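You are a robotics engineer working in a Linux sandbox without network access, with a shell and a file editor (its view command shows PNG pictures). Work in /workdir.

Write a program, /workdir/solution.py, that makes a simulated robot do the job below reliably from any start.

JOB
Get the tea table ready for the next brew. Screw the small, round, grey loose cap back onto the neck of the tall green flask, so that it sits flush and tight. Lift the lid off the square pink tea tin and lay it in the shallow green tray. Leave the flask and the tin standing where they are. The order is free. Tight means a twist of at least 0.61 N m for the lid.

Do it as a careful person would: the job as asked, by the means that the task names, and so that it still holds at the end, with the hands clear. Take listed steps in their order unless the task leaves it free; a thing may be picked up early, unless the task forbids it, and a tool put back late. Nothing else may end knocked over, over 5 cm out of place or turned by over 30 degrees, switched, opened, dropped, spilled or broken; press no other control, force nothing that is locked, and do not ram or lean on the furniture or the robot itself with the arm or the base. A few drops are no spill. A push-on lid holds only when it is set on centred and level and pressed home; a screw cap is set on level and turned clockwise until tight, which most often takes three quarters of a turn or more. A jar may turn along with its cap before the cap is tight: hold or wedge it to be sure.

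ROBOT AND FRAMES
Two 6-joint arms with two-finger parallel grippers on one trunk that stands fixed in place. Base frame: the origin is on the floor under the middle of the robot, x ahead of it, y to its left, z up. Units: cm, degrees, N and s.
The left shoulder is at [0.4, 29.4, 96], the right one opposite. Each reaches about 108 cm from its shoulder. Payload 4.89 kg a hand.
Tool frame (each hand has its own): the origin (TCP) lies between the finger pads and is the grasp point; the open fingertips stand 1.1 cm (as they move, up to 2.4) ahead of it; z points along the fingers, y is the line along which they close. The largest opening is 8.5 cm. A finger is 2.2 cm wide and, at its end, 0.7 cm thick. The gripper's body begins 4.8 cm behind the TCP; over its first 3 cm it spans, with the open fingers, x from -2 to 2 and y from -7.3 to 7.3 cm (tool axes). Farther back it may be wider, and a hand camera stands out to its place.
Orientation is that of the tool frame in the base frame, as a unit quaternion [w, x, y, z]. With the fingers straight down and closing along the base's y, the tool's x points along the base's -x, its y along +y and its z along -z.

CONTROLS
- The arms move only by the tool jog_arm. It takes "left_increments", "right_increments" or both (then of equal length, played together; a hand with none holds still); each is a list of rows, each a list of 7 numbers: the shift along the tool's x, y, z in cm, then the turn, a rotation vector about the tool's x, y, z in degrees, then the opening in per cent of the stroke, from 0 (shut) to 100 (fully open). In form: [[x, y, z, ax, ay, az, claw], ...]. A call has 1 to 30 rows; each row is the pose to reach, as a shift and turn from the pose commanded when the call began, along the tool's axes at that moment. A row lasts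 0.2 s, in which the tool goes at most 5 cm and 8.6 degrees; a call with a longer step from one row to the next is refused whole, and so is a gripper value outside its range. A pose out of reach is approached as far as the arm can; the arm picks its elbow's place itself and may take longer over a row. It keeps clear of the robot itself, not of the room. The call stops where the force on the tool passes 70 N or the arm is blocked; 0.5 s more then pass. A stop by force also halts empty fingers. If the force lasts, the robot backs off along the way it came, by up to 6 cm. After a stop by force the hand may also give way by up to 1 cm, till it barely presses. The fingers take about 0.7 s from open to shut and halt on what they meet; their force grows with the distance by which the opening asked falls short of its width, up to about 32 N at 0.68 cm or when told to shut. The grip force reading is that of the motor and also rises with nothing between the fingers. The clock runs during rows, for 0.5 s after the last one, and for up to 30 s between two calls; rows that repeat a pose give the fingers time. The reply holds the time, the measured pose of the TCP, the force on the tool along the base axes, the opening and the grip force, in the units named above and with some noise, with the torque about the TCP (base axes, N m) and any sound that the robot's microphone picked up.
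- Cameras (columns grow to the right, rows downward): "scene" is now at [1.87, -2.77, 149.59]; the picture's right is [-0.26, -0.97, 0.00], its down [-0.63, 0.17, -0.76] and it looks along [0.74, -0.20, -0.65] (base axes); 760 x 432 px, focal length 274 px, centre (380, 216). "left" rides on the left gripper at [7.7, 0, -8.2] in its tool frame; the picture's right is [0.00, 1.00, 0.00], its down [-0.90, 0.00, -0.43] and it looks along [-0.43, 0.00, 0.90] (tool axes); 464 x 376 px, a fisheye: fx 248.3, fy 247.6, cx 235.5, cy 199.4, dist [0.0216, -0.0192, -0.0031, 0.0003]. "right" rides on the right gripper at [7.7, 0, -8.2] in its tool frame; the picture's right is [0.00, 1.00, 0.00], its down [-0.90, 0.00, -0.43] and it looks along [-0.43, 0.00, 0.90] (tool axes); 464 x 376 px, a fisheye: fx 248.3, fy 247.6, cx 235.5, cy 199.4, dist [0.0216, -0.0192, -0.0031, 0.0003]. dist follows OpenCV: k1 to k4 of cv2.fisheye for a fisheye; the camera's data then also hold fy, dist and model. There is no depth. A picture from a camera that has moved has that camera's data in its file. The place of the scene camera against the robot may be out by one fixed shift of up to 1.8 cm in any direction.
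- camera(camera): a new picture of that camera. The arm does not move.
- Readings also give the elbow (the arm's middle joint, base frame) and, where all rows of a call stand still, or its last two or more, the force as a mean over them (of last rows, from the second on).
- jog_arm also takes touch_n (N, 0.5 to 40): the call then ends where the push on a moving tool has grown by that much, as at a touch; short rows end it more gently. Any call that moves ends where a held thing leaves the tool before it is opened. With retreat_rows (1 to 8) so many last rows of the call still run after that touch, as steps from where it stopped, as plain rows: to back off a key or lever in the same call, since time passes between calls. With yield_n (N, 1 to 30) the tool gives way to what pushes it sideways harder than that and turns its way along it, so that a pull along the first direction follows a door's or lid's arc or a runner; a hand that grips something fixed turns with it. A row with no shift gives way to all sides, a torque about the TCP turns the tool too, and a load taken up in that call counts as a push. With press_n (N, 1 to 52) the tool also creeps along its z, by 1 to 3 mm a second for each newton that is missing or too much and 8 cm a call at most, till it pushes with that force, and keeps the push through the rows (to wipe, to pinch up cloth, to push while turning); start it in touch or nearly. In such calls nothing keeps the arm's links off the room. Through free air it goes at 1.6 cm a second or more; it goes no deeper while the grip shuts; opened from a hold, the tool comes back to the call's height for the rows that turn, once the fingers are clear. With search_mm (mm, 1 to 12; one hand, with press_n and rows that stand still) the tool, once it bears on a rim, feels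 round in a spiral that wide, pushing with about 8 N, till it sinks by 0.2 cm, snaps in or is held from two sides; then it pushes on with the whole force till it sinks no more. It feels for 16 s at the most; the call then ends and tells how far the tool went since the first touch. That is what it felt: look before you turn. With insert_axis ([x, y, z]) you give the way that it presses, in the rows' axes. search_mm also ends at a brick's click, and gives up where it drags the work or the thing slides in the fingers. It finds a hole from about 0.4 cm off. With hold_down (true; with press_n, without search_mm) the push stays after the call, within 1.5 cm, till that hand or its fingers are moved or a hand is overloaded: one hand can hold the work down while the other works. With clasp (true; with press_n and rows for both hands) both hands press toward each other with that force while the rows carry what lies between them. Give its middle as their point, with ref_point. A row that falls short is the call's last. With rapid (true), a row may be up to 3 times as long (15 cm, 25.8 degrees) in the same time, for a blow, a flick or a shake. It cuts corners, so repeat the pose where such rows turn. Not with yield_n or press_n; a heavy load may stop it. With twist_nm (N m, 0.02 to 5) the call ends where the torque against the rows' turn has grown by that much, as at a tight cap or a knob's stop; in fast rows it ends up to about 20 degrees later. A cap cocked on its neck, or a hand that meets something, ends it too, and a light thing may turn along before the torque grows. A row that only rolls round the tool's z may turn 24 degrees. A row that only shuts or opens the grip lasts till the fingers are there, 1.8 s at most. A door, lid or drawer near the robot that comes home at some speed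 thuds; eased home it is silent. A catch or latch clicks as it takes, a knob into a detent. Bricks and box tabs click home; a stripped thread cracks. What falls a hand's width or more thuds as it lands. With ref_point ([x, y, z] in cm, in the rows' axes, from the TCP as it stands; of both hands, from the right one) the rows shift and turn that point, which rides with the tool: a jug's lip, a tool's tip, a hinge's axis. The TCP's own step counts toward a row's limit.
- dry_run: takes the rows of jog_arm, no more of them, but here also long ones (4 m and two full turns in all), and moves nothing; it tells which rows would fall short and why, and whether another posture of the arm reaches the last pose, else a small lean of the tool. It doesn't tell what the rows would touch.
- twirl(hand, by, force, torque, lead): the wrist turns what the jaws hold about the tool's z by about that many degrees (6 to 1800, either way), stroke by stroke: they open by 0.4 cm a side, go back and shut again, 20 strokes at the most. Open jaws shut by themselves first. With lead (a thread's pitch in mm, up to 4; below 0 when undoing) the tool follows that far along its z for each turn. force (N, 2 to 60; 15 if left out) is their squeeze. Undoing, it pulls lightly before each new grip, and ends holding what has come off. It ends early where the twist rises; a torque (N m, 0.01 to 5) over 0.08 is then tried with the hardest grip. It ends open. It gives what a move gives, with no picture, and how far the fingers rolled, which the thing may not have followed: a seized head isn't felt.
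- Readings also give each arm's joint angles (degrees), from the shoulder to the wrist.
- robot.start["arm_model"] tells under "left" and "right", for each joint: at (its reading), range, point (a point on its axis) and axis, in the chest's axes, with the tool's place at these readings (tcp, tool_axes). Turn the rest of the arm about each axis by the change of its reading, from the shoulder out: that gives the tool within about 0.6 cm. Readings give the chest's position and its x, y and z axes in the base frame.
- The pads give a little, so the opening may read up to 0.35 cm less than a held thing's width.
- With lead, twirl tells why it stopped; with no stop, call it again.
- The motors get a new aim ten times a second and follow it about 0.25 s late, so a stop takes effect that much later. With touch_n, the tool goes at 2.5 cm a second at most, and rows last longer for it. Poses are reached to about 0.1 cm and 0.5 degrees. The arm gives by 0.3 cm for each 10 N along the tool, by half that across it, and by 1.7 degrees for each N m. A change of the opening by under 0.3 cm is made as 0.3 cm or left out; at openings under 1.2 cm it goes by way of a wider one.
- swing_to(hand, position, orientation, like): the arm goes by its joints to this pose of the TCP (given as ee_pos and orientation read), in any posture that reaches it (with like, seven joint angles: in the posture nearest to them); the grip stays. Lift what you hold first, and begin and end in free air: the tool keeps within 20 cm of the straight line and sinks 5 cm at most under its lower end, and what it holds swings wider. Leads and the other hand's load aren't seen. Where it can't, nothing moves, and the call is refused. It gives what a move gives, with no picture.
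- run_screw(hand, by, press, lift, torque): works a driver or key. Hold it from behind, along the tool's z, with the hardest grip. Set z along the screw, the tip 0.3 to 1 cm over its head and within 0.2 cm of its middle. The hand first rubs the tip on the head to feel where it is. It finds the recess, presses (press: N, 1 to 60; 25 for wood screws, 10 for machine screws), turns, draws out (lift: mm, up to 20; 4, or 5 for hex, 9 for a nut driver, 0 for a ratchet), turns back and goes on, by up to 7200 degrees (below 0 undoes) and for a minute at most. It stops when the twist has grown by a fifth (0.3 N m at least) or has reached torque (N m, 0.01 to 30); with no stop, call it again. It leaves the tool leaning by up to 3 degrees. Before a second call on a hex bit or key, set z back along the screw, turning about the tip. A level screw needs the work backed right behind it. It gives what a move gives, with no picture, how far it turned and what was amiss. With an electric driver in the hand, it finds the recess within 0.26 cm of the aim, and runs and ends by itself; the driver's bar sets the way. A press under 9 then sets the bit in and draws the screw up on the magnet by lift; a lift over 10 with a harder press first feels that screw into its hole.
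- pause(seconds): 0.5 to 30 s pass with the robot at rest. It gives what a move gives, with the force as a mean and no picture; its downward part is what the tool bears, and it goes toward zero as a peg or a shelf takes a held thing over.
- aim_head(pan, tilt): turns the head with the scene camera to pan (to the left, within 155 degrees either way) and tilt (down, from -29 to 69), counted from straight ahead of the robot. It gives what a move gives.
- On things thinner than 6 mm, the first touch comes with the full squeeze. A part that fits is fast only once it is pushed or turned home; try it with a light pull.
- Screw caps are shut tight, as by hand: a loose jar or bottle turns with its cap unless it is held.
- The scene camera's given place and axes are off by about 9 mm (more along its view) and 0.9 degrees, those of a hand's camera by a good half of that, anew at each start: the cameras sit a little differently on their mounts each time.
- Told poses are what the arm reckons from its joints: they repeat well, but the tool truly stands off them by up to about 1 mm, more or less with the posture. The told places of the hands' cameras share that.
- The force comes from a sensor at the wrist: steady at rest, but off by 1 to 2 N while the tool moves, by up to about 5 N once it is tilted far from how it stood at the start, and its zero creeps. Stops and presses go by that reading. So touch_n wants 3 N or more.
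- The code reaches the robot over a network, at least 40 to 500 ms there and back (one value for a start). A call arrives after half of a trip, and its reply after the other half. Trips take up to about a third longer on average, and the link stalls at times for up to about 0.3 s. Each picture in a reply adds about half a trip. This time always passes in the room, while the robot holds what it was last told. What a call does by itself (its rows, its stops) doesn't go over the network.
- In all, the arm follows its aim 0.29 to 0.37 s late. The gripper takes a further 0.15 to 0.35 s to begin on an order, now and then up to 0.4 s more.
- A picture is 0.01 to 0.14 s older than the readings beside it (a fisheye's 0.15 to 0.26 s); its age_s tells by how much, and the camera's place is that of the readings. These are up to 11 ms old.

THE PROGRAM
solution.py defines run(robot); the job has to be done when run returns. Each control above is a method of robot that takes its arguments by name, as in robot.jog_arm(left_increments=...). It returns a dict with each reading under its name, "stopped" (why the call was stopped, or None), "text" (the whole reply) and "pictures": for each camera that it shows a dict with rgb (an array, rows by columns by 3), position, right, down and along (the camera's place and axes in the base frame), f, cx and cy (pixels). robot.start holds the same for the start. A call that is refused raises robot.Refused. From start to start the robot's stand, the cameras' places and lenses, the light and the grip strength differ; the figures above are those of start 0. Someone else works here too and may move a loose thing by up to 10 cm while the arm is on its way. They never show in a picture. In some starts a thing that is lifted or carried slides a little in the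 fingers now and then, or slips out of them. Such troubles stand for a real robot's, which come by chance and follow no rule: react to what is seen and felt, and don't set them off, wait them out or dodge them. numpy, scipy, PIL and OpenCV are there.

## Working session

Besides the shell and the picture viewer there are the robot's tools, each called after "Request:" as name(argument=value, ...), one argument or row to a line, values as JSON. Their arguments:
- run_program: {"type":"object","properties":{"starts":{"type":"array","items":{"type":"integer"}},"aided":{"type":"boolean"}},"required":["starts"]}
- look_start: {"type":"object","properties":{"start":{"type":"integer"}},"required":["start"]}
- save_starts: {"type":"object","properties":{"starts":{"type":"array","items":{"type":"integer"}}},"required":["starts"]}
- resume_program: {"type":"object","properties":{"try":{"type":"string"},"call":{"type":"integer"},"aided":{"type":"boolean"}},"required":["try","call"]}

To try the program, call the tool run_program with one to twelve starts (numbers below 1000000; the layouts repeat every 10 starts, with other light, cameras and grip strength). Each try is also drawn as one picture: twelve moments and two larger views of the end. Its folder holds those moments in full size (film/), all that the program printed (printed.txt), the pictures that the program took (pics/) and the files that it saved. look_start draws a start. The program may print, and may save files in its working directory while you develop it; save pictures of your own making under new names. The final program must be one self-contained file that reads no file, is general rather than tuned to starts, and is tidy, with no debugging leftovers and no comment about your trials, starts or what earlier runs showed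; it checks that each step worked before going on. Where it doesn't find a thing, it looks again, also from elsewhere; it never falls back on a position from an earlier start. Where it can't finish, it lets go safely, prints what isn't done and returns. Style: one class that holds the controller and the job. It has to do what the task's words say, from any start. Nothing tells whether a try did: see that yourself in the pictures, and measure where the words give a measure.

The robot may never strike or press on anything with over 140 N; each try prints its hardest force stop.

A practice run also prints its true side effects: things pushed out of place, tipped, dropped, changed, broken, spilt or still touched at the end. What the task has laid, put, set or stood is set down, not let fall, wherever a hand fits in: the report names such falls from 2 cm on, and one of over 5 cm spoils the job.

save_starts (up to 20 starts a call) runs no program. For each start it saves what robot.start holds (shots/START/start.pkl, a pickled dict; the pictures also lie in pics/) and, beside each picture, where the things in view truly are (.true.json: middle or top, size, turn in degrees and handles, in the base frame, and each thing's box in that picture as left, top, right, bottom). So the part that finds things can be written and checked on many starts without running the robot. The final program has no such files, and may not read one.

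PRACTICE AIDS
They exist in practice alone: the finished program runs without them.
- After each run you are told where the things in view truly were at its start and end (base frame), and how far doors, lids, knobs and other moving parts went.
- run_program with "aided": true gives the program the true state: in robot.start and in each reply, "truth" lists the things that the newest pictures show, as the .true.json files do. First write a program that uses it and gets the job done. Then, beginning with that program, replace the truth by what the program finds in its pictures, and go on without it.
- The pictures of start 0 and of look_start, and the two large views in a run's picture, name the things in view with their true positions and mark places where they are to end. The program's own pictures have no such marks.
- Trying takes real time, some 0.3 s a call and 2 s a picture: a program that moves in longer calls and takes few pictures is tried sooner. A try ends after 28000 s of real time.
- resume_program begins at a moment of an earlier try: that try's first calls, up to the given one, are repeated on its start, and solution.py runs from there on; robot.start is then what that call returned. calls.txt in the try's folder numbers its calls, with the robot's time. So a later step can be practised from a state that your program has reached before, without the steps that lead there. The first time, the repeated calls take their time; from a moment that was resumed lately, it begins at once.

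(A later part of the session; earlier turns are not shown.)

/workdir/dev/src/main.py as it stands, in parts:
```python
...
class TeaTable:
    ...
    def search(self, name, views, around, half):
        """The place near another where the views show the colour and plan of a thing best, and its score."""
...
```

```bash
cd /workdir && ls runs | tail -40 && cat runs/016_start4/trace.txt | cut -c1-230
```

```text
011_start8
011_start9
012_start0
012_start1
012_start2
012_start3
013_start10
013_start2
013_start4
013_start5
013_start6
013_start7
013_start8
013_start9
014_start11
014_start12
014_start14
014_start15
014_start4
014_start5
014_start8
014_start9
015_start11
015_start12
015_start4
015_start5
015_start8
015_start9
016_start12
016_start16
016_start17
016_start18
016_start19
016_start20
016_start21
016_start22
016_start4
016_start5
017_start3
018_start1
1 t2.5 move<survey   L [55.01, 22.0, 120.01] F[0.4, 0.5, -0.6] T[-0.09, 0.05, 0.0] w8.51 g0.1 j7.5 R [55.05, -21.93, 119.98] F[0.2, 0.3, -0.1] T[-0.04, 0.05, 0.02] w8.51 g0.0 j7.6
2 tNone look<survey camera {'camera': 'left'}
      FIRST ('tea flask', (10.0, 10.0, 25.8)) (70.0, -10.0, 92.9, 0.0, 0)
      FIRST ('tea tin', (7.4, 7.4, 11.3)) (72.0, 10.0, 85.6, 0.0, 0)
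      FIRST ('lid', (8.2, 8.2, 1.8)) (72.0, 10.0, 90.7, 0.0, 0)
      FIRST ('kit tray', (17.0, 11.0, 3.0)) (68.0, 27.0, 81.5, 0.0, 0)
      FIRST ('lid', (5.8, 5.8, 1.8)) (75.0, -25.0, 80.9, 0.0, 0)
3 tNone look<survey camera {'camera': 'right'}
4 t6.6 move<survey   L [66.03, 23.98, 115.98] F[0.1, 0.4, -0.5] T[-0.09, 0.0, -0.01] w8.51 g0.1 j-55.8 R [65.98, -24.02, 116.02] F[-0.4, 0.3, -0.1] T[-0.06, -0.03, 0.02] w8.51 g0.0 j-55.9
5 tNone look<survey camera {'camera': 'left'}
6 tNone look<survey camera {'camera': 'right'}
7 t12.7 move<survey   L [66.0, 23.96, 116.0] F[0.4, -0.2, -0.3] T[0.01, 0.06, -0.01] w8.51 g0.0 j74.3 R [65.96, -24.0, 116.03] F[-0.4, 0.3, 0.0] T[-0.06, -0.02, 0.03] w8.51 g0.0 j74.4
8 tNone look<survey camera {'camera': 'left'}
9 tNone look<survey camera {'camera': 'right'}
10 t17.1 move<survey   L [65.92, 24.08, 117.01] F[0.8, -0.3, -0.7] T[0.08, 0.18, -0.04] w8.51 g0.1 j3.7 R [66.01, -24.05, 117.04] F[-1.3, 0.4, -0.8] T[-0.03, -0.12, 0.03] w8.51 g0.0 j3.8
11 tNone look<survey camera {'camera': 'left'}
12 tNone look<survey camera {'camera': 'right'}
13 t20.8 move<survey   L [51.96, 22.01, 117.99] F[-0.3, -0.2, 0.3] T[-0.01, -0.05, 0.05] w8.51 g0.0 j9.1 R [52.01, -21.99, 117.9] F[2.4, 0.8, 0.5] T[-0.12, 0.36, -0.01] w8.51 g0.1 j9.1
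14 tNone look<survey camera {'camera': 'left'}
15 tNone look<survey camera {'camera': 'right'}
     calibrate [] [80.0]
     calibrate [] [79.72]
     search ['flask', 50] [[70.0, -10.5, 0.0, 0.0, 0.0, 0.0], 0.3100000023841858]
     search ['flask', 50] [[70.5, -9.5, 0.0, 0.0, 0.0, 0.0], 0.3799999952316284]
     search ['cap', 50] [[93.0, 29.0, 0.0, 0.0, 0.0, 0.0], 0.5400000214576721]
     search ['cap', 50] [[75.0, -25.0, 0.0, 0.0, 0.0, 0.0], 0.9800000190734863]
     search ['tin', 50] [[72.0, 10.0, 0.0, 0.0, 0.0, 0.0], 0.6899999976158142]
     search ['tin', 50] [[72.0, 10.0, 0.0, 0.0, 0.0, 0.0], 0.5099999904632568]
     search ['tray', 50] [[67.5, 27.0, 0.0, 0.0, 0.0, 0.0], 0.949999988079071]
     search ['tray', 50] [[67.5, 26.5, 0.0, 0.0, 0.0, 0.0], 0.5699999928474426]
16 t28.7 move<go<home_in<lay_lid   L [67.58, 26.97, 112.82] F[0.0, -0.1, -0.7] T[-0.01, 0.0, -0.01] w8.51 g0.0 j1.5
17 tNone look<spot<home_in<lay_lid camera {'camera': 'left'}
     search ['tray', 14] [[68.0, 27.0, 0.0, 0.0, 0.0, 0.0], 0.949999988079071]
     fit ['tray'] [[67.84, 26.88, 0.0, -0.04, 0.0, 0.0], 0.9]
18 t31.7 move<go<home_in<open_tin<lay_lid   L [71.99, 9.94, 112.94] F[-0.4, 1.0, -0.2] T[-0.15, -0.04, -0.01] w8.51 g0.1 j15.3
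19 tNone look<spot<home_in<open_tin<lay_lid camera {'camera': 'left'}
     search ['tin', 14] [[72.0, 10.0, 0.0, 0.0, 0.0, 0.0], 0.75]
     fit ['tin'] [[72.0, 9.91, 0.0, -0.29, 0.0, 0.0], 1.0]
20 t34.8 move<go<home_in<open_tin<lay_lid   L [72.06, 9.92, 95.35] F[-0.1, 0.5, 0.0] T[-0.09, -0.01, -0.01] w8.51 g0.1 j15.3
21 tNone look<spot<home_in<open_tin<lay_lid camera {'camera': 'left'}
     search ['tin', 14] [[71.5, 9.91, 0.0, 0.0, 0.0, 0.0], 0.9700000286102295]
     fit ['tin'] [[72.0, 9.9, 0.0, -0.01, 0.0, 0.0], 0.98]
22 t36.8 move<go<take_lid<open_tin<lay_lid   L [72.01, 9.96, 93.6] F[-0.3, 0.0, -0.2] T[0.01, -0.04, 0.0] w8.51 g0.2 j15.4
23 t38.3 move<go<take_lid<open_tin<lay_lid   L [71.99, 9.87, 93.09] F[0.0, 0.0, -0.1] T[-0.02, 0.01, 0.0] w8.51 g0.1 j15.3
24 t41.5 move<go<take_lid<open_tin<lay_lid  {'touch_n': 4} L [72.04, 9.86, 90.3] F[-0.8, 0.2, 0.1] T[-0.04, -0.11, 0.0] w8.51 g0.0 j15.4
25 t44.0 grip<take_lid<open_tin<lay_lid   L [72.05, 9.88, 90.34] F[-1.4, 0.5, 2.4] T[-0.04, -0.18, 0.01] w8.12 g27.5 j15.4
26 t46.2 move<go<enter<open_tin<lay_lid   R [51.95, -22.05, 101.88] F[4.3, 1.1, 1.5] T[-0.14, 0.55, -0.11] w8.51 g0.1 j7.1
27 t49.4 move<go<enter<open_tin<lay_lid   R [50.39, 9.9, 97.48] F[4.2, 1.7, 1.8] T[-0.21, 0.57, -0.18] w8.51 g0.0 j34.8
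28 t51.6 move<go<enter<open_tin<lay_lid   R [61.21, 9.83, 85.57] F[4.3, 1.6, 2.0] T[-0.2, 0.64, -0.17] w8.51 g0.1 j27.2
29 t56.4 move<go<open_tin<lay_lid  {'touch_n': 6} R [70.31, 9.84, 85.52] F[4.1, 2.1, 1.8] T[-0.23, 0.57, -0.22] w8.51 g0.1 j23.4
30 t59.1 grip<open_tin<lay_lid   R [70.29, 9.85, 85.52] F[4.2, 1.9, 2.0] T[-0.2, 0.58, -0.2] w7.36 g27.3 j23.4
31 t61.7 move<go<lift<open_tin<lay_lid   L [72.01, 9.86, 91.86] F[-0.4, 0.5, -1.2] T[-0.07, -0.05, -0.01] w8.12 g27.8 j15.4 | heard: pop
32 t63.5 move<go<lift<open_tin<lay_lid   L [72.05, 9.87, 94.29] F[-0.8, 0.1, -0.2] T[-0.02, -0.12, -0.02] w8.12 g27.5 j15.4
33 t65.4 grip<withdraw<open_tin<lay_lid   R [70.28, 9.85, 85.51] F[4.0, 1.7, 2.0] T[-0.21, 0.59, -0.16] w8.51 g0.1 j23.2
34 t67.2 move<go<withdraw<open_tin<lay_lid   R [61.22, 9.93, 85.62] F[4.3, 1.8, 1.4] T[-0.17, 0.54, -0.2] w8.51 g0.1 j27.4
35 t69.3 move<go<withdraw<open_tin<lay_lid   R [50.45, 9.95, 97.47] F[4.2, 1.7, 1.2] T[-0.17, 0.51, -0.19] w8.51 g0.0 j35.0
36 t72.6 move<go<withdraw<open_tin<lay_lid   R [51.82, -22.06, 101.95] F[4.3, 1.6, 1.1] T[-0.17, 0.5, -0.17] w8.51 g0.0 j7.2
37 t74.8 move<go<withdraw<open_tin<lay_lid   R [52.18, -22.09, 117.96] F[1.8, 0.5, 0.7] T[-0.11, 0.29, -0.03] w8.51 g0.1 j9.0
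38 t78.6 move<go<set_lid_down<lay_lid   L [67.75, 19.93, 94.85] F[-0.6, -0.6, -0.5] T[0.08, -0.09, -0.01] w8.12 g28.0 j-81.7
39 tNone look<spot<set_lid_down<lay_lid camera {'camera': 'left'}
      TRUE ('tea tin', (7.4, 7.4, 11.3)) (72.0, 9.9, 85.6, 0.0, 0)
      TRUE ('lid', (8.2, 8.2, 1.8)) (67.8, 20.0, 95.2, -90.0, 1)
     search ['tray', 14] [[67.84, 26.88, 0.0, 0.0, 0.0, 0.0], 0.9900000095367432]
     fit ['tray'] [[67.98, 26.83, 0.0, -0.0, 0.0, 0.0], 0.94]
40 t80.8 move<go<set_lid_down<lay_lid   L [68.01, 26.81, 94.88] F[0.2, -0.3, -0.5] T[0.03, 0.02, 0.0] w8.12 g27.0 j-88.4
41 t82.6 move<go<set_lid_down<lay_lid   L [68.01, 26.83, 85.87] F[-0.6, 0.0, 0.5] T[0.01, -0.1, -0.01] w8.12 g27.9 j-88.4
42 t86.9 move<go<set_lid_down<lay_lid  {'touch_n': 4} L [67.95, 26.85, 81.68] F[-0.1, 0.4, 1.7] T[-0.06, 0.01, 0.01] w8.12 g27.3 j-88.4 | stopped in row 17 (left hand): the force on the tool changed by as much as was asked; the co
43 t88.5 grip<withdraw<set_lid_down<lay_lid   L [67.95, 26.85, 81.68] F[0.0, 0.3, 0.5] T[-0.04, -0.01, 0.01] w8.51 g0.0 j-88.4
44 t91.5 move<go<lift<withdraw<set_lid_down<lay_lid   L [68.05, 26.81, 112.84] F[0.6, -0.2, -0.4] T[0.02, 0.08, -0.01] w8.51 g0.1 j-88.4
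45 tNone look<lay_lid camera {'camera': 'left'}
      TRUE ('lid', (8.2, 8.2, 1.8)) (68.0, 26.9, 81.3, -90.0, 0)
46 t94.7 move<go<home_in<hold_flask<screw_cap   R [70.49, -9.45, 112.86] F[0.1, 0.0, 0.3] T[-0.01, 0.03, 0.01] w8.51 g0.1 j16.2
47 tNone look<spot<home_in<hold_flask<screw_cap camera {'camera': 'right'}
     search ['flask', 14] [[70.5, -10.0, 0.0, 0.0, 0.0, 0.0], 0.5299999713897705]
     fit ['flask'] [[69.91, -10.13, 0.0, -48.53, 0.0, 0.0], 0.93]
48 t99.8 move<go<enter<hold_flask<screw_cap   L [52.52, -0.07, 112.94] F[1.0, -2.7, 3.2] T[0.14, 0.46, 0.42] w8.51 g0.0 j0.1
49 t102.0 move<go<enter<hold_flask<screw_cap   L [61.21, -5.13, 101.78] F[1.1, -3.0, 2.8] T[0.11, 0.41, 0.46] w8.51 g0.1 j0.1
50 tNone look<spot<hold_flask<screw_cap camera {'camera': 'right'}
     search ['flask', 14] [[70.91, -10.13, 0.0, 0.0, 0.0, 0.0], 0.5299999713897705]
     fit ['flask'] [[69.87, -10.11, 0.0, 10.17, 0.0, 0.0], 0.92]
51 t108.0 move<go<hold_flask<screw_cap  {'touch_n': 5} L [69.89, -10.1, 101.86] F[0.7, -2.2, 2.5] T[0.09, 0.37, 0.38] w8.51 g0.2 j0.1
52 t110.0 grip<hold_flask<screw_cap   L [69.91, -10.06, 102.03] F[-0.5, -0.7, 5.5] T[0.11, 0.33, 0.43] w7.76 g25.4 j0.0
53 t111.4 move<go<lift<bear_down<hold_flask<screw_cap   L [69.86, -10.03, 102.02] F[-0.3, 0.5, 12.1] T[0.1, 0.35, 0.42] w7.76 g24.7 j0.0
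54 tNone look<spot<hold_flask<screw_cap camera {'camera': 'right'}
      TRUE ('tea flask', (10.0, 10.0, 25.8)) (70.0, -10.1, 92.9, 0.0, 0)
     search ['flask', 14] [[70.87, -10.11, 0.0, 0.0, 0.0, 0.0], 0.550000011920929]
     fit ['flask'] [[70.08, -10.19, 0.0, 2.81, 0.0, 0.0], 0.54]
55 t114.3 move<go<home_in<fetch_cap<screw_cap   R [75.06, -24.99, 112.91] F[-0.3, 0.5, 0.3] T[-0.07, -0.02, 0.02] w8.51 g0.0 j2.6
56 tNone look<spot<home_in<fetch_cap<screw_cap camera {'camera': 'right'}
     search ['cap', 14] [[75.0, -25.0, 0.0, 0.0, 0.0, 0.0], 1.0]
     fit ['cap'] [[74.89, -25.09, 0.0, -1.09, 0.0, 0.0], 1.0]
57 t117.8 move<go<home_in<fetch_cap<screw_cap   R [74.82, -25.01, 87.82] F[-0.3, 0.0, -0.1] T[0.0, -0.04, 0.03] w8.51 g0.0 j3.2
58 tNone look<spot<home_in<fetch_cap<screw_cap camera {'camera': 'right'}
     search ['cap', 14] [[74.89, -25.09, 0.0, 0.0, 0.0, 0.0], 1.0]
     fit ['cap'] [[74.9, -25.08, 0.0, 0.51, 0.0, 0.0], 1.0]
59 t119.8 move<go<take_cap<fetch_cap<screw_cap   R [74.94, -25.08, 84.89] F[0.1, 0.3, 0.8] T[-0.04, 0.02, 0.03] w8.51 g0.1 j3.0
60 t122.0 move<go<take_cap<fetch_cap<screw_cap  {'touch_n': 5} R [74.81, -25.06, 82.24] F[-0.1, 0.1, 0.4] T[-0.03, -0.01, 0.04] w8.51 g0.1 j3.0
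61 t124.7 grip<take_cap<fetch_cap<screw_cap   R [74.84, -25.06, 82.23] F[-0.2, 0.6, 0.3] T[-0.09, -0.01, 0.03] w5.72 g27.3 j3.0
62 t127.5 move<go<fetch_cap<screw_cap   R [74.89, -25.06, 110.15] F[-0.4, 0.0, -0.1] T[-0.01, -0.05, 0.0] w5.72 g28.2 j3.0
63 t129.7 move<go<fetch_cap<screw_cap   R [70.12, -10.23, 110.12] F[0.0, -0.3, -0.5] T[0.03, 0.01, 0.02] w5.72 g27.6 j15.6
64 t131.0 move<go<fetch_cap<screw_cap   R [70.06, -10.18, 109.18] F[-0.5, 0.1, 0.4] T[-0.02, -0.06, 0.04] w5.72 g27.3 j15.4
65 t133.3 move<go<fetch_cap<screw_cap  {'touch_n': 4} R [70.08, -10.16, 107.93] F[-0.2, 0.4, 0.9] T[-0.03, -0.02, 0.03] w5.72 g27.8 j15.4 | stopped in row 7 (right hand): the force on the tool changed by as much as was asked; the 
66 t135.1 grip<inspect_cap<screw_cap   R [70.16, -10.19, 107.93] F[-0.8, -0.2, 0.2] T[0.02, -0.11, 0.03] w8.51 g0.0 j15.4
67 t136.7 move<go<lift<inspect_cap<screw_cap   R [70.14, -10.19, 111.64] F[0.0, 0.1, -0.4] T[-0.02, 0.0, 0.0] w8.51 g0.0 j15.4
68 t138.2 move<go<inspect_cap<screw_cap   R [69.99, -10.16, 111.64] F[-0.1, -0.1, 0.0] T[0.0, -0.01, 0.01] w8.51 g0.1 j15.4
69 tNone look<inspect_cap<screw_cap camera {'camera': 'right'}
      TRUE ('lid', (5.8, 5.8, 1.8)) (70.0, -10.1, 105.5, -2.0, 0)
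70 t143.2 move<go<inspect_cap<screw_cap   R [70.12, -10.22, 111.66] F[-0.3, 0.0, 0.5] T[-0.01, -0.03, 0.02] w8.51 g0.1 j-69.0
71 tNone look<inspect_cap<screw_cap camera {'camera': 'right'}
      TRUE ('lid', (5.8, 5.8, 1.8)) (70.1, -10.1, 105.6, -2.0, 0)
72 t147.5 move<go<inspect_cap<screw_cap   R [70.07, -10.21, 111.63] F[0.1, -0.1, 0.1] T[0.0, 0.03, 0.01] w8.51 g0.1 j-154.6
73 tNone look<inspect_cap<screw_cap camera {'camera': 'right'}
74 t149.4 move<go<take_cap<screw_cap   R [70.03, -10.19, 109.59] F[0.4, 0.1, -0.2] T[-0.03, 0.07, 0.03] w8.51 g0.1 j-154.3
75 t151.7 move<go<take_cap<screw_cap  {'touch_n': 5} R [70.14, -10.21, 106.9] F[0.3, 0.2, 0.1] T[-0.05, 0.03, 0.04] w8.51 g0.0 j-154.5
76 t154.4 grip<take_cap<screw_cap   R [70.14, -10.14, 106.96] F[0.6, 0.7, 2.8] T[-0.04, 0.0, 0.03] w5.76 g27.1 j-154.5
77 t172.0 press<screw_cap  {'press_n': 8, 'search_mm': 6} R [69.99, -10.16, 106.96] F[7.9, -0.9, 7.3] T[-0.02, -0.19, 0.03] w5.76 g27.8 j-154.6 | the right tool went since the first touch: [-0.17, -0.03, 0.02]
78 t173.4 grip<tighten<screw_cap   L [69.66, -9.98, 102.44] F[-5.5, -1.3, 14.3] T[0.25, 0.44, 0.45] w7.33 g27.6 j0.1
79 t174.7 move<go<lift<bear_down<tighten<screw_cap   L [69.63, -9.98, 102.44] F[-4.5, -1.8, 22.6] T[0.27, 0.52, 0.48] w7.33 g27.4 j0.1
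80 t176.1 tighten<screw_cap  {'press_n': 12} R [70.01, -10.16, 106.93] F[8.7, -2.2, 10.5] T[-0.11, -0.2, 0.07] w5.76 g28.0 j-140.1
81 t177.5 tighten<screw_cap  {'press_n': 12} R [69.94, -10.17, 106.92] F[9.4, -2.4, 11.3] T[-0.12, -0.1, 0.07] w5.76 g27.6 j-124.9
82 t178.9 tighten<screw_cap  {'press_n': 12} R [69.95, -10.21, 106.93] F[8.8, -2.5, 10.1] T[-0.11, -0.11, 0.07] w5.76 g28.1 j-110.1
83 t180.3 tighten<screw_cap  {'press_n': 12} R [69.94, -10.22, 106.91] F[8.4, -2.7, 11.6] T[-0.06, -0.1, 0.07] w5.76 g27.7 j-94.9
84 t181.7 tighten<screw_cap  {'press_n': 12} R [69.9, -10.23, 106.89] F[7.7, -2.5, 11.8] T[-0.08, -0.12, 0.08] w5.76 g27.9 j-79.9
85 t183.1 tighten<screw_cap  {'press_n': 12} R [69.92, -10.22, 106.86] F[7.9, -2.2, 10.8] T[-0.11, 0.09, 0.06] w5.76 g28.0 j-65.1
86 t184.5 tighten<screw_cap  {'press_n': 12} R [69.9, -10.22, 106.84] F[7.1, -3.0, 10.9] T[0.02, -0.09, 0.07] w5.76 g27.1 j-50.0
87 t185.9 tighten<screw_cap  {'press_n': 12} R [69.9, -10.21, 106.82] F[6.3, -2.7, 11.3] T[-0.03, -0.11, 0.06] w5.76 g28.1 j-34.9
88 t187.2 tighten<screw_cap  {'press_n': 12} R [69.89, -10.2, 106.79] F[6.2, -2.7, 11.5] T[-0.02, -0.06, 0.07] w5.76 g28.0 j-20.2
89 t188.7 tighten<screw_cap  {'press_n': 12} R [69.86, -10.18, 106.78] F[6.4, -2.5, 11.5] T[-0.06, -0.07, 0.06] w5.76 g27.8 j-5.0
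90 t190.1 tighten<screw_cap  {'press_n': 12} R [69.84, -10.15, 106.76] F[6.3, -2.0, 12.1] T[-0.1, -0.15, 0.08] w5.76 g28.1 j10.1
91 t191.5 tighten<screw_cap  {'press_n': 12} R [69.81, -10.13, 106.75] F[7.3, 0.0, 12.1] T[-0.07, -0.06, 0.07] w5.76 g27.4 j25.1
92 t192.9 tighten<screw_cap  {'press_n': 12} R [69.8, -10.11, 106.74] F[7.0, 0.9, 11.4] T[-0.13, -0.09, 0.08] w5.76 g28.4 j39.9
93 t194.3 tighten<screw_cap  {'press_n': 12} R [69.87, -10.07, 106.71] F[5.8, 0.8, 10.8] T[-0.07, -0.07, 0.07] w5.76 g27.8 j55.0
94 t195.7 tighten<screw_cap  {'press_n': 12} R [69.85, -10.05, 106.69] F[7.5, 0.8, 11.1] T[-0.14, -0.11, 0.09] w5.76 g27.5 j70.2
95 t197.1 tighten<screw_cap  {'press_n': 12} R [69.85, -10.07, 106.67] F[8.4, 1.7, 11.7] T[0.03, -0.11, 0.09] w5.76 g27.6 j85.1
96 t198.5 tighten<screw_cap  {'press_n': 12} R [69.88, -10.08, 106.66] F[7.6, 1.0, 11.5] T[-0.03, -0.2, 0.6] w5.76 g27.7 j98.9
97 t199.9 tighten<screw_cap  {'press_n': 12} R [69.89, -10.05, 106.61] F[8.2, 1.7, 11.1] T[-0.02, -0.19, 0.62] w5.8 g27.7 j103.1
98 t201.3 tighten<screw_cap  {'press_n': 12} R [69.87, -9.97, 106.57] F[8.2, 3.0, 10.9] T[0.04, -0.38, 0.68] w5.8 g28.2 j107.1
99 t202.7 tighten<screw_cap  {'press_n': 12} R [69.89, -9.92, 106.59] F[8.3, 4.8, 11.4] T[-0.02, -0.38, 0.69] w5.8 g28.1 j110.9
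100 t204.1 tighten<screw_cap  {'press_n': 12} R [69.88, -9.87, 106.57] F[9.0, 5.6, 11.1] T[-0.05, -0.33, 0.76] w5.76 g28.0 j114.8
101 t205.5 tighten<screw_cap  {'press_n': 12} R [69.88, -9.92, 106.5] F[9.0, 3.9, 10.8] T[-0.01, -0.07, 0.68] w5.72 g27.0 j119.0
102 t206.9 tighten<screw_cap  {'press_n': 12} R [69.91, -9.94, 106.45] F[9.1, 2.2, 11.1] T[0.06, -0.04, 0.86] w5.69 g25.7 j122.7
103 t208.3 tighten<screw_cap  {'press_n': 12} R [69.92, -10.0, 106.44] F[9.2, 2.4, 12.8] T[-0.13, -0.21, 0.96] w5.69 g25.6 j126.4
104 t211.2 grip<screw_cap   R [70.03, -10.0, 106.46] F[0.2, -0.1, 0.5] T[0.01, 0.05, 0.02] w8.48 g0.1 j126.0
105 t212.6 move<go<lift<bear_down<screw_cap   L [69.77, -10.06, 102.43] F[-1.0, -3.0, 11.9] T[-0.04, 0.44, 0.36] w7.33 g27.1 j0.5
106 t213.9 move<go<lift<bear_down<screw_cap   L [69.78, -10.05, 102.45] F[-1.3, -5.2, 8.3] T[0.0, 0.4, 0.48] w7.27 g26.3 j0.5
107 t216.7 grip<withdraw<screw_cap   L [69.74, -10.09, 102.5] F[0.5, -2.7, 2.9] T[0.11, 0.41, 0.46] w8.51 g0.0 j0.5
108 t218.4 move<go<withdraw<screw_cap   L [61.38, -5.08, 101.53] F[1.0, -2.4, 3.2] T[0.15, 0.44, 0.38] w8.51 g0.0 j-0.2
109 t220.6 move<go<withdraw<screw_cap   L [52.5, -0.13, 112.92] F[1.3, -2.4, 3.2] T[0.15, 0.44, 0.35] w8.51 g0.0 j-0.2
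110 t224.8 move<go<withdraw<screw_cap   L [67.99, 26.86, 112.84] F[-0.8, -0.1, 0.6] T[0.01, -0.12, 0.0] w8.51 g0.0 j-88.5
111 t226.4 move<go<lift<inspect_cap<screw_cap   R [69.74, -10.07, 111.04] F[-0.7, 0.1, 0.1] T[-0.04, -0.09, 0.02] w8.48 g0.1 j128.0
112 t231.1 move<go<inspect_cap<screw_cap   R [70.06, -10.21, 111.65] F[-0.3, 0.3, 0.3] T[-0.06, -0.03, 0.02] w8.48 g0.0 j15.7
113 tNone look<inspect_cap<screw_cap camera {'camera': 'right'}
      TRUE ('tea flask', (10.0, 10.0, 25.8)) (70.0, -10.2, 92.9, -1.0, 0)
      TRUE ('lid', (5.8, 5.8, 1.8)) (70.0, -10.2, 105.3, 97.0, 0)
114 t235.3 move<go<inspect_cap<screw_cap   R [70.1, -10.23, 111.66] F[-0.6, 0.2, 0.4] T[-0.05, -0.07, 0.03] w8.48 g0.0 j-69.1
115 tNone look<inspect_cap<screw_cap camera {'camera': 'right'}
116 t239.8 move<go<inspect_cap<screw_cap   R [70.14, -10.14, 111.65] F[-0.6, 0.2, 0.2] T[-0.04, -0.08, 0.03] w8.48 g0.0 j-154.6
117 tNone look<inspect_cap<screw_cap camera {'camera': 'right'}
```

View /workdir/start0/pics/000_scene.png

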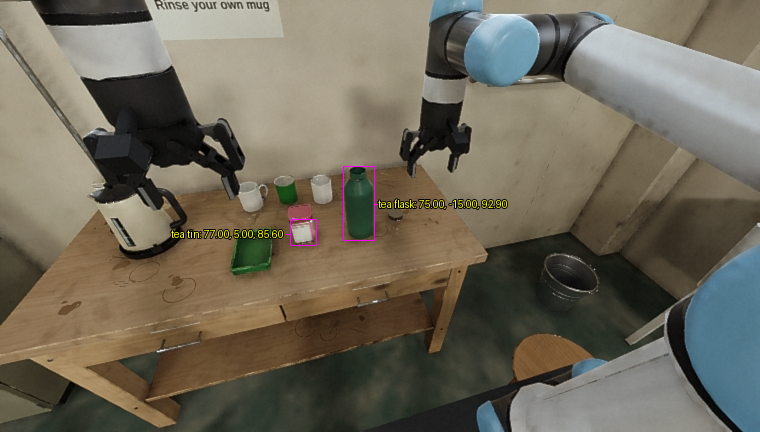

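```bash
cd /workdir && ls runs/016_start4 runs/016_start4/pics | head -60; cat dev/mont.py; for d in runs/016_*; do echo -n "$d: "; grep -E "take_cap<screw|tighten<screw" $d/trace.txt | grep -E " R \[" | python3 -c "
import sys,re
o=[]
for l in sys.stdin:
    m=re.search(r'T\[(.*?)\] w(\S+) g(\S+) j(\S+)',l); t=float(m[1].split(',')[2])
    if t>0.17: o.append(f'{t}/{m[2]}')
    g=m[3]
print(g,' '.join(o))"; done; grep -l "left the tool" runs/01*/trace.txt
```

```text
runs/016_start4:
calls.txt
film
film.png
log.pkl
pics
printed.txt
solution.py
trace.txt

runs/016_start4/pics:
000_left.json
000_left.png
000_right.json
000_right.png
000_scene.json
000_scene.png
002_left.json
002_left.png
003_right.json
003_right.png
006_left.json
006_left.png
007_right.json
007_right.png
010_left.json
010_left.png
011_right.json
011_right.png
013_left.json
013_left.png
014_right.json
014_right.png
017_left.json
017_left.png
018_right.json
018_right.png
021_left.json
021_left.png
023_left.json
023_left.png
026_left.json
026_left.png
051_left.json
051_left.png
058_left.json
058_left.png
061_right.json
061_right.png
065_right.json
065_right.png
070_right.json
070_right.png
073_right.json
073_right.png
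075_right.json
075_right.png
089_right.json
089_right.png
091_right.json
import sys, numpy as np, cv2
# mont.py out cols scale files...
out,cols,sc=sys.argv[1],int(sys.argv[2]),float(sys.argv[3])
ims=[]
for f in sys.argv[4:]:
    a=cv2.imread(f); a=cv2.resize(a,None,fx=sc,fy=sc,interpolation=cv2.INTER_CUBIC if sc>1 else cv2.INTER_AREA)
    cv2.putText(a,'/'.join(f.split('/')[-3:]).replace('/pics','')[-30:],(4,14),0,0.45,(0,255,255),1); ims.append(a)
H=max(a.shape[0] for a in ims); W=max(a.shape[1] for a in ims)
rows=(len(ims)+cols-1)//cols; o=np.zeros((rows*H,cols*W,3),np.uint8)
for i,a in enumerate(ims): o[i//cols*H:i//cols*H+a.shape[0],i%cols*W:i%cols*W+a.shape[1]]=a
cv2.imwrite(out,o)
runs/016_start12: 36.9 0.61/5.81 0.71/5.81 0.88/5.81
runs/016_start16: 26.6 0.61/5.8 0.56/5.8 0.62/5.8 0.8/5.76 0.55/5.72 0.64/5.69 0.93/5.69
runs/016_start17: 33.3 0.5/5.81 0.5/5.81 0.69/5.77 0.79/5.77 0.55/5.74 0.79/5.7 0.95/5.7
runs/016_start18: 40.6 0.64/5.76 0.8/5.76 0.91/5.8
runs/016_start19: 34.6 0.64/5.79 0.68/5.79 0.84/5.79 0.97/5.79
runs/016_start20: 30.7 0.63/5.76 0.74/5.76 0.94/5.76
runs/016_start21: 35.4 0.57/5.8 0.71/5.8 0.86/5.8
runs/016_start22: 31.9 0.6/5.8 0.52/5.8 0.84/5.8 0.64/5.8 0.71/5.75 0.58/5.67 0.93/5.67
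runs/016_start4: 25.6 0.6/5.76 0.62/5.8 0.68/5.8 0.69/5.8 0.76/5.76 0.68/5.72 0.86/5.69 0.96/5.69
runs/016_start5: 30.1 0.62/5.75 0.77/5.75 0.43/5.8 0.46/5.8 0.78/5.75 0.57/5.71
runs/013_start5/trace.txt
runs/013_start9/trace.txt
```

```bash
cd /workdir && ls runs/013_start5/pics runs/013_start9/pics | grep png | tr '\n' ' '; python dev/mont.py m.png 3 1 runs/016_start4/pics/051_left.png runs/016_start4/pics/058_left.png runs/016_start4/pics/061_right.png $(ls runs/013_start5/pics/*left.png | tail -1) $(ls runs/013_start9/pics/*left.png | tail -1) runs/016_start4/pics/091_right.png; grep -B2 -A8 "left the tool" runs/013_start9/trace.txt | cut -c1-330
```

```text
000_left.png 000_right.png 000_scene.png 002_left.png 003_right.png 006_left.png 007_right.png 010_left.png 011_right.png 013_left.png 014_right.png 017_left.png 018_right.png 021_left.png 023_left.png 026_left.png 050_left.png 051_right.png 000_left.png 000_right.png 000_scene.png 002_left.png 003_right.png 006_left.png 007_right.png 010_left.png 011_right.png 013_left.png 014_right.png 017_left.png 018_right.png 021_left.png 023_left.png 025_left.png 051_left.png 052_right.png 37 t62.8 move<lay_lid   R [51.97, -22.0, 101.79] F[-2.2, 3.0, -1.4] T[-0.27, -0.35, -0.39] w8.52 g0.0 j7.9
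38 t65.6 move<lay_lid   R [52.01, -23.98, 112.91] F[0.1, -0.1, 0.0] T[-0.02, 0.01, 0.01] w8.52 g0.0 j6.1
39 t68.8 move<lay_lid   L [73.64, 19.2, 95.89] F[0.3, -0.1, -0.2] T[0.01, 0.05, -0.01] w0.64 g1.8 j-67.4 | heard: thud | stopped in row 11 (left hand): the held thing left the tool; the commanded pose is now the measured one
40 tNone look camera {'camera': 'left'}
      TRUE ('lid', (8.2, 8.2, 1.8)) (73.7, 19.3, 82.9, -81.0, 23)
41 tNone look camera {'camera': 'right'}
```

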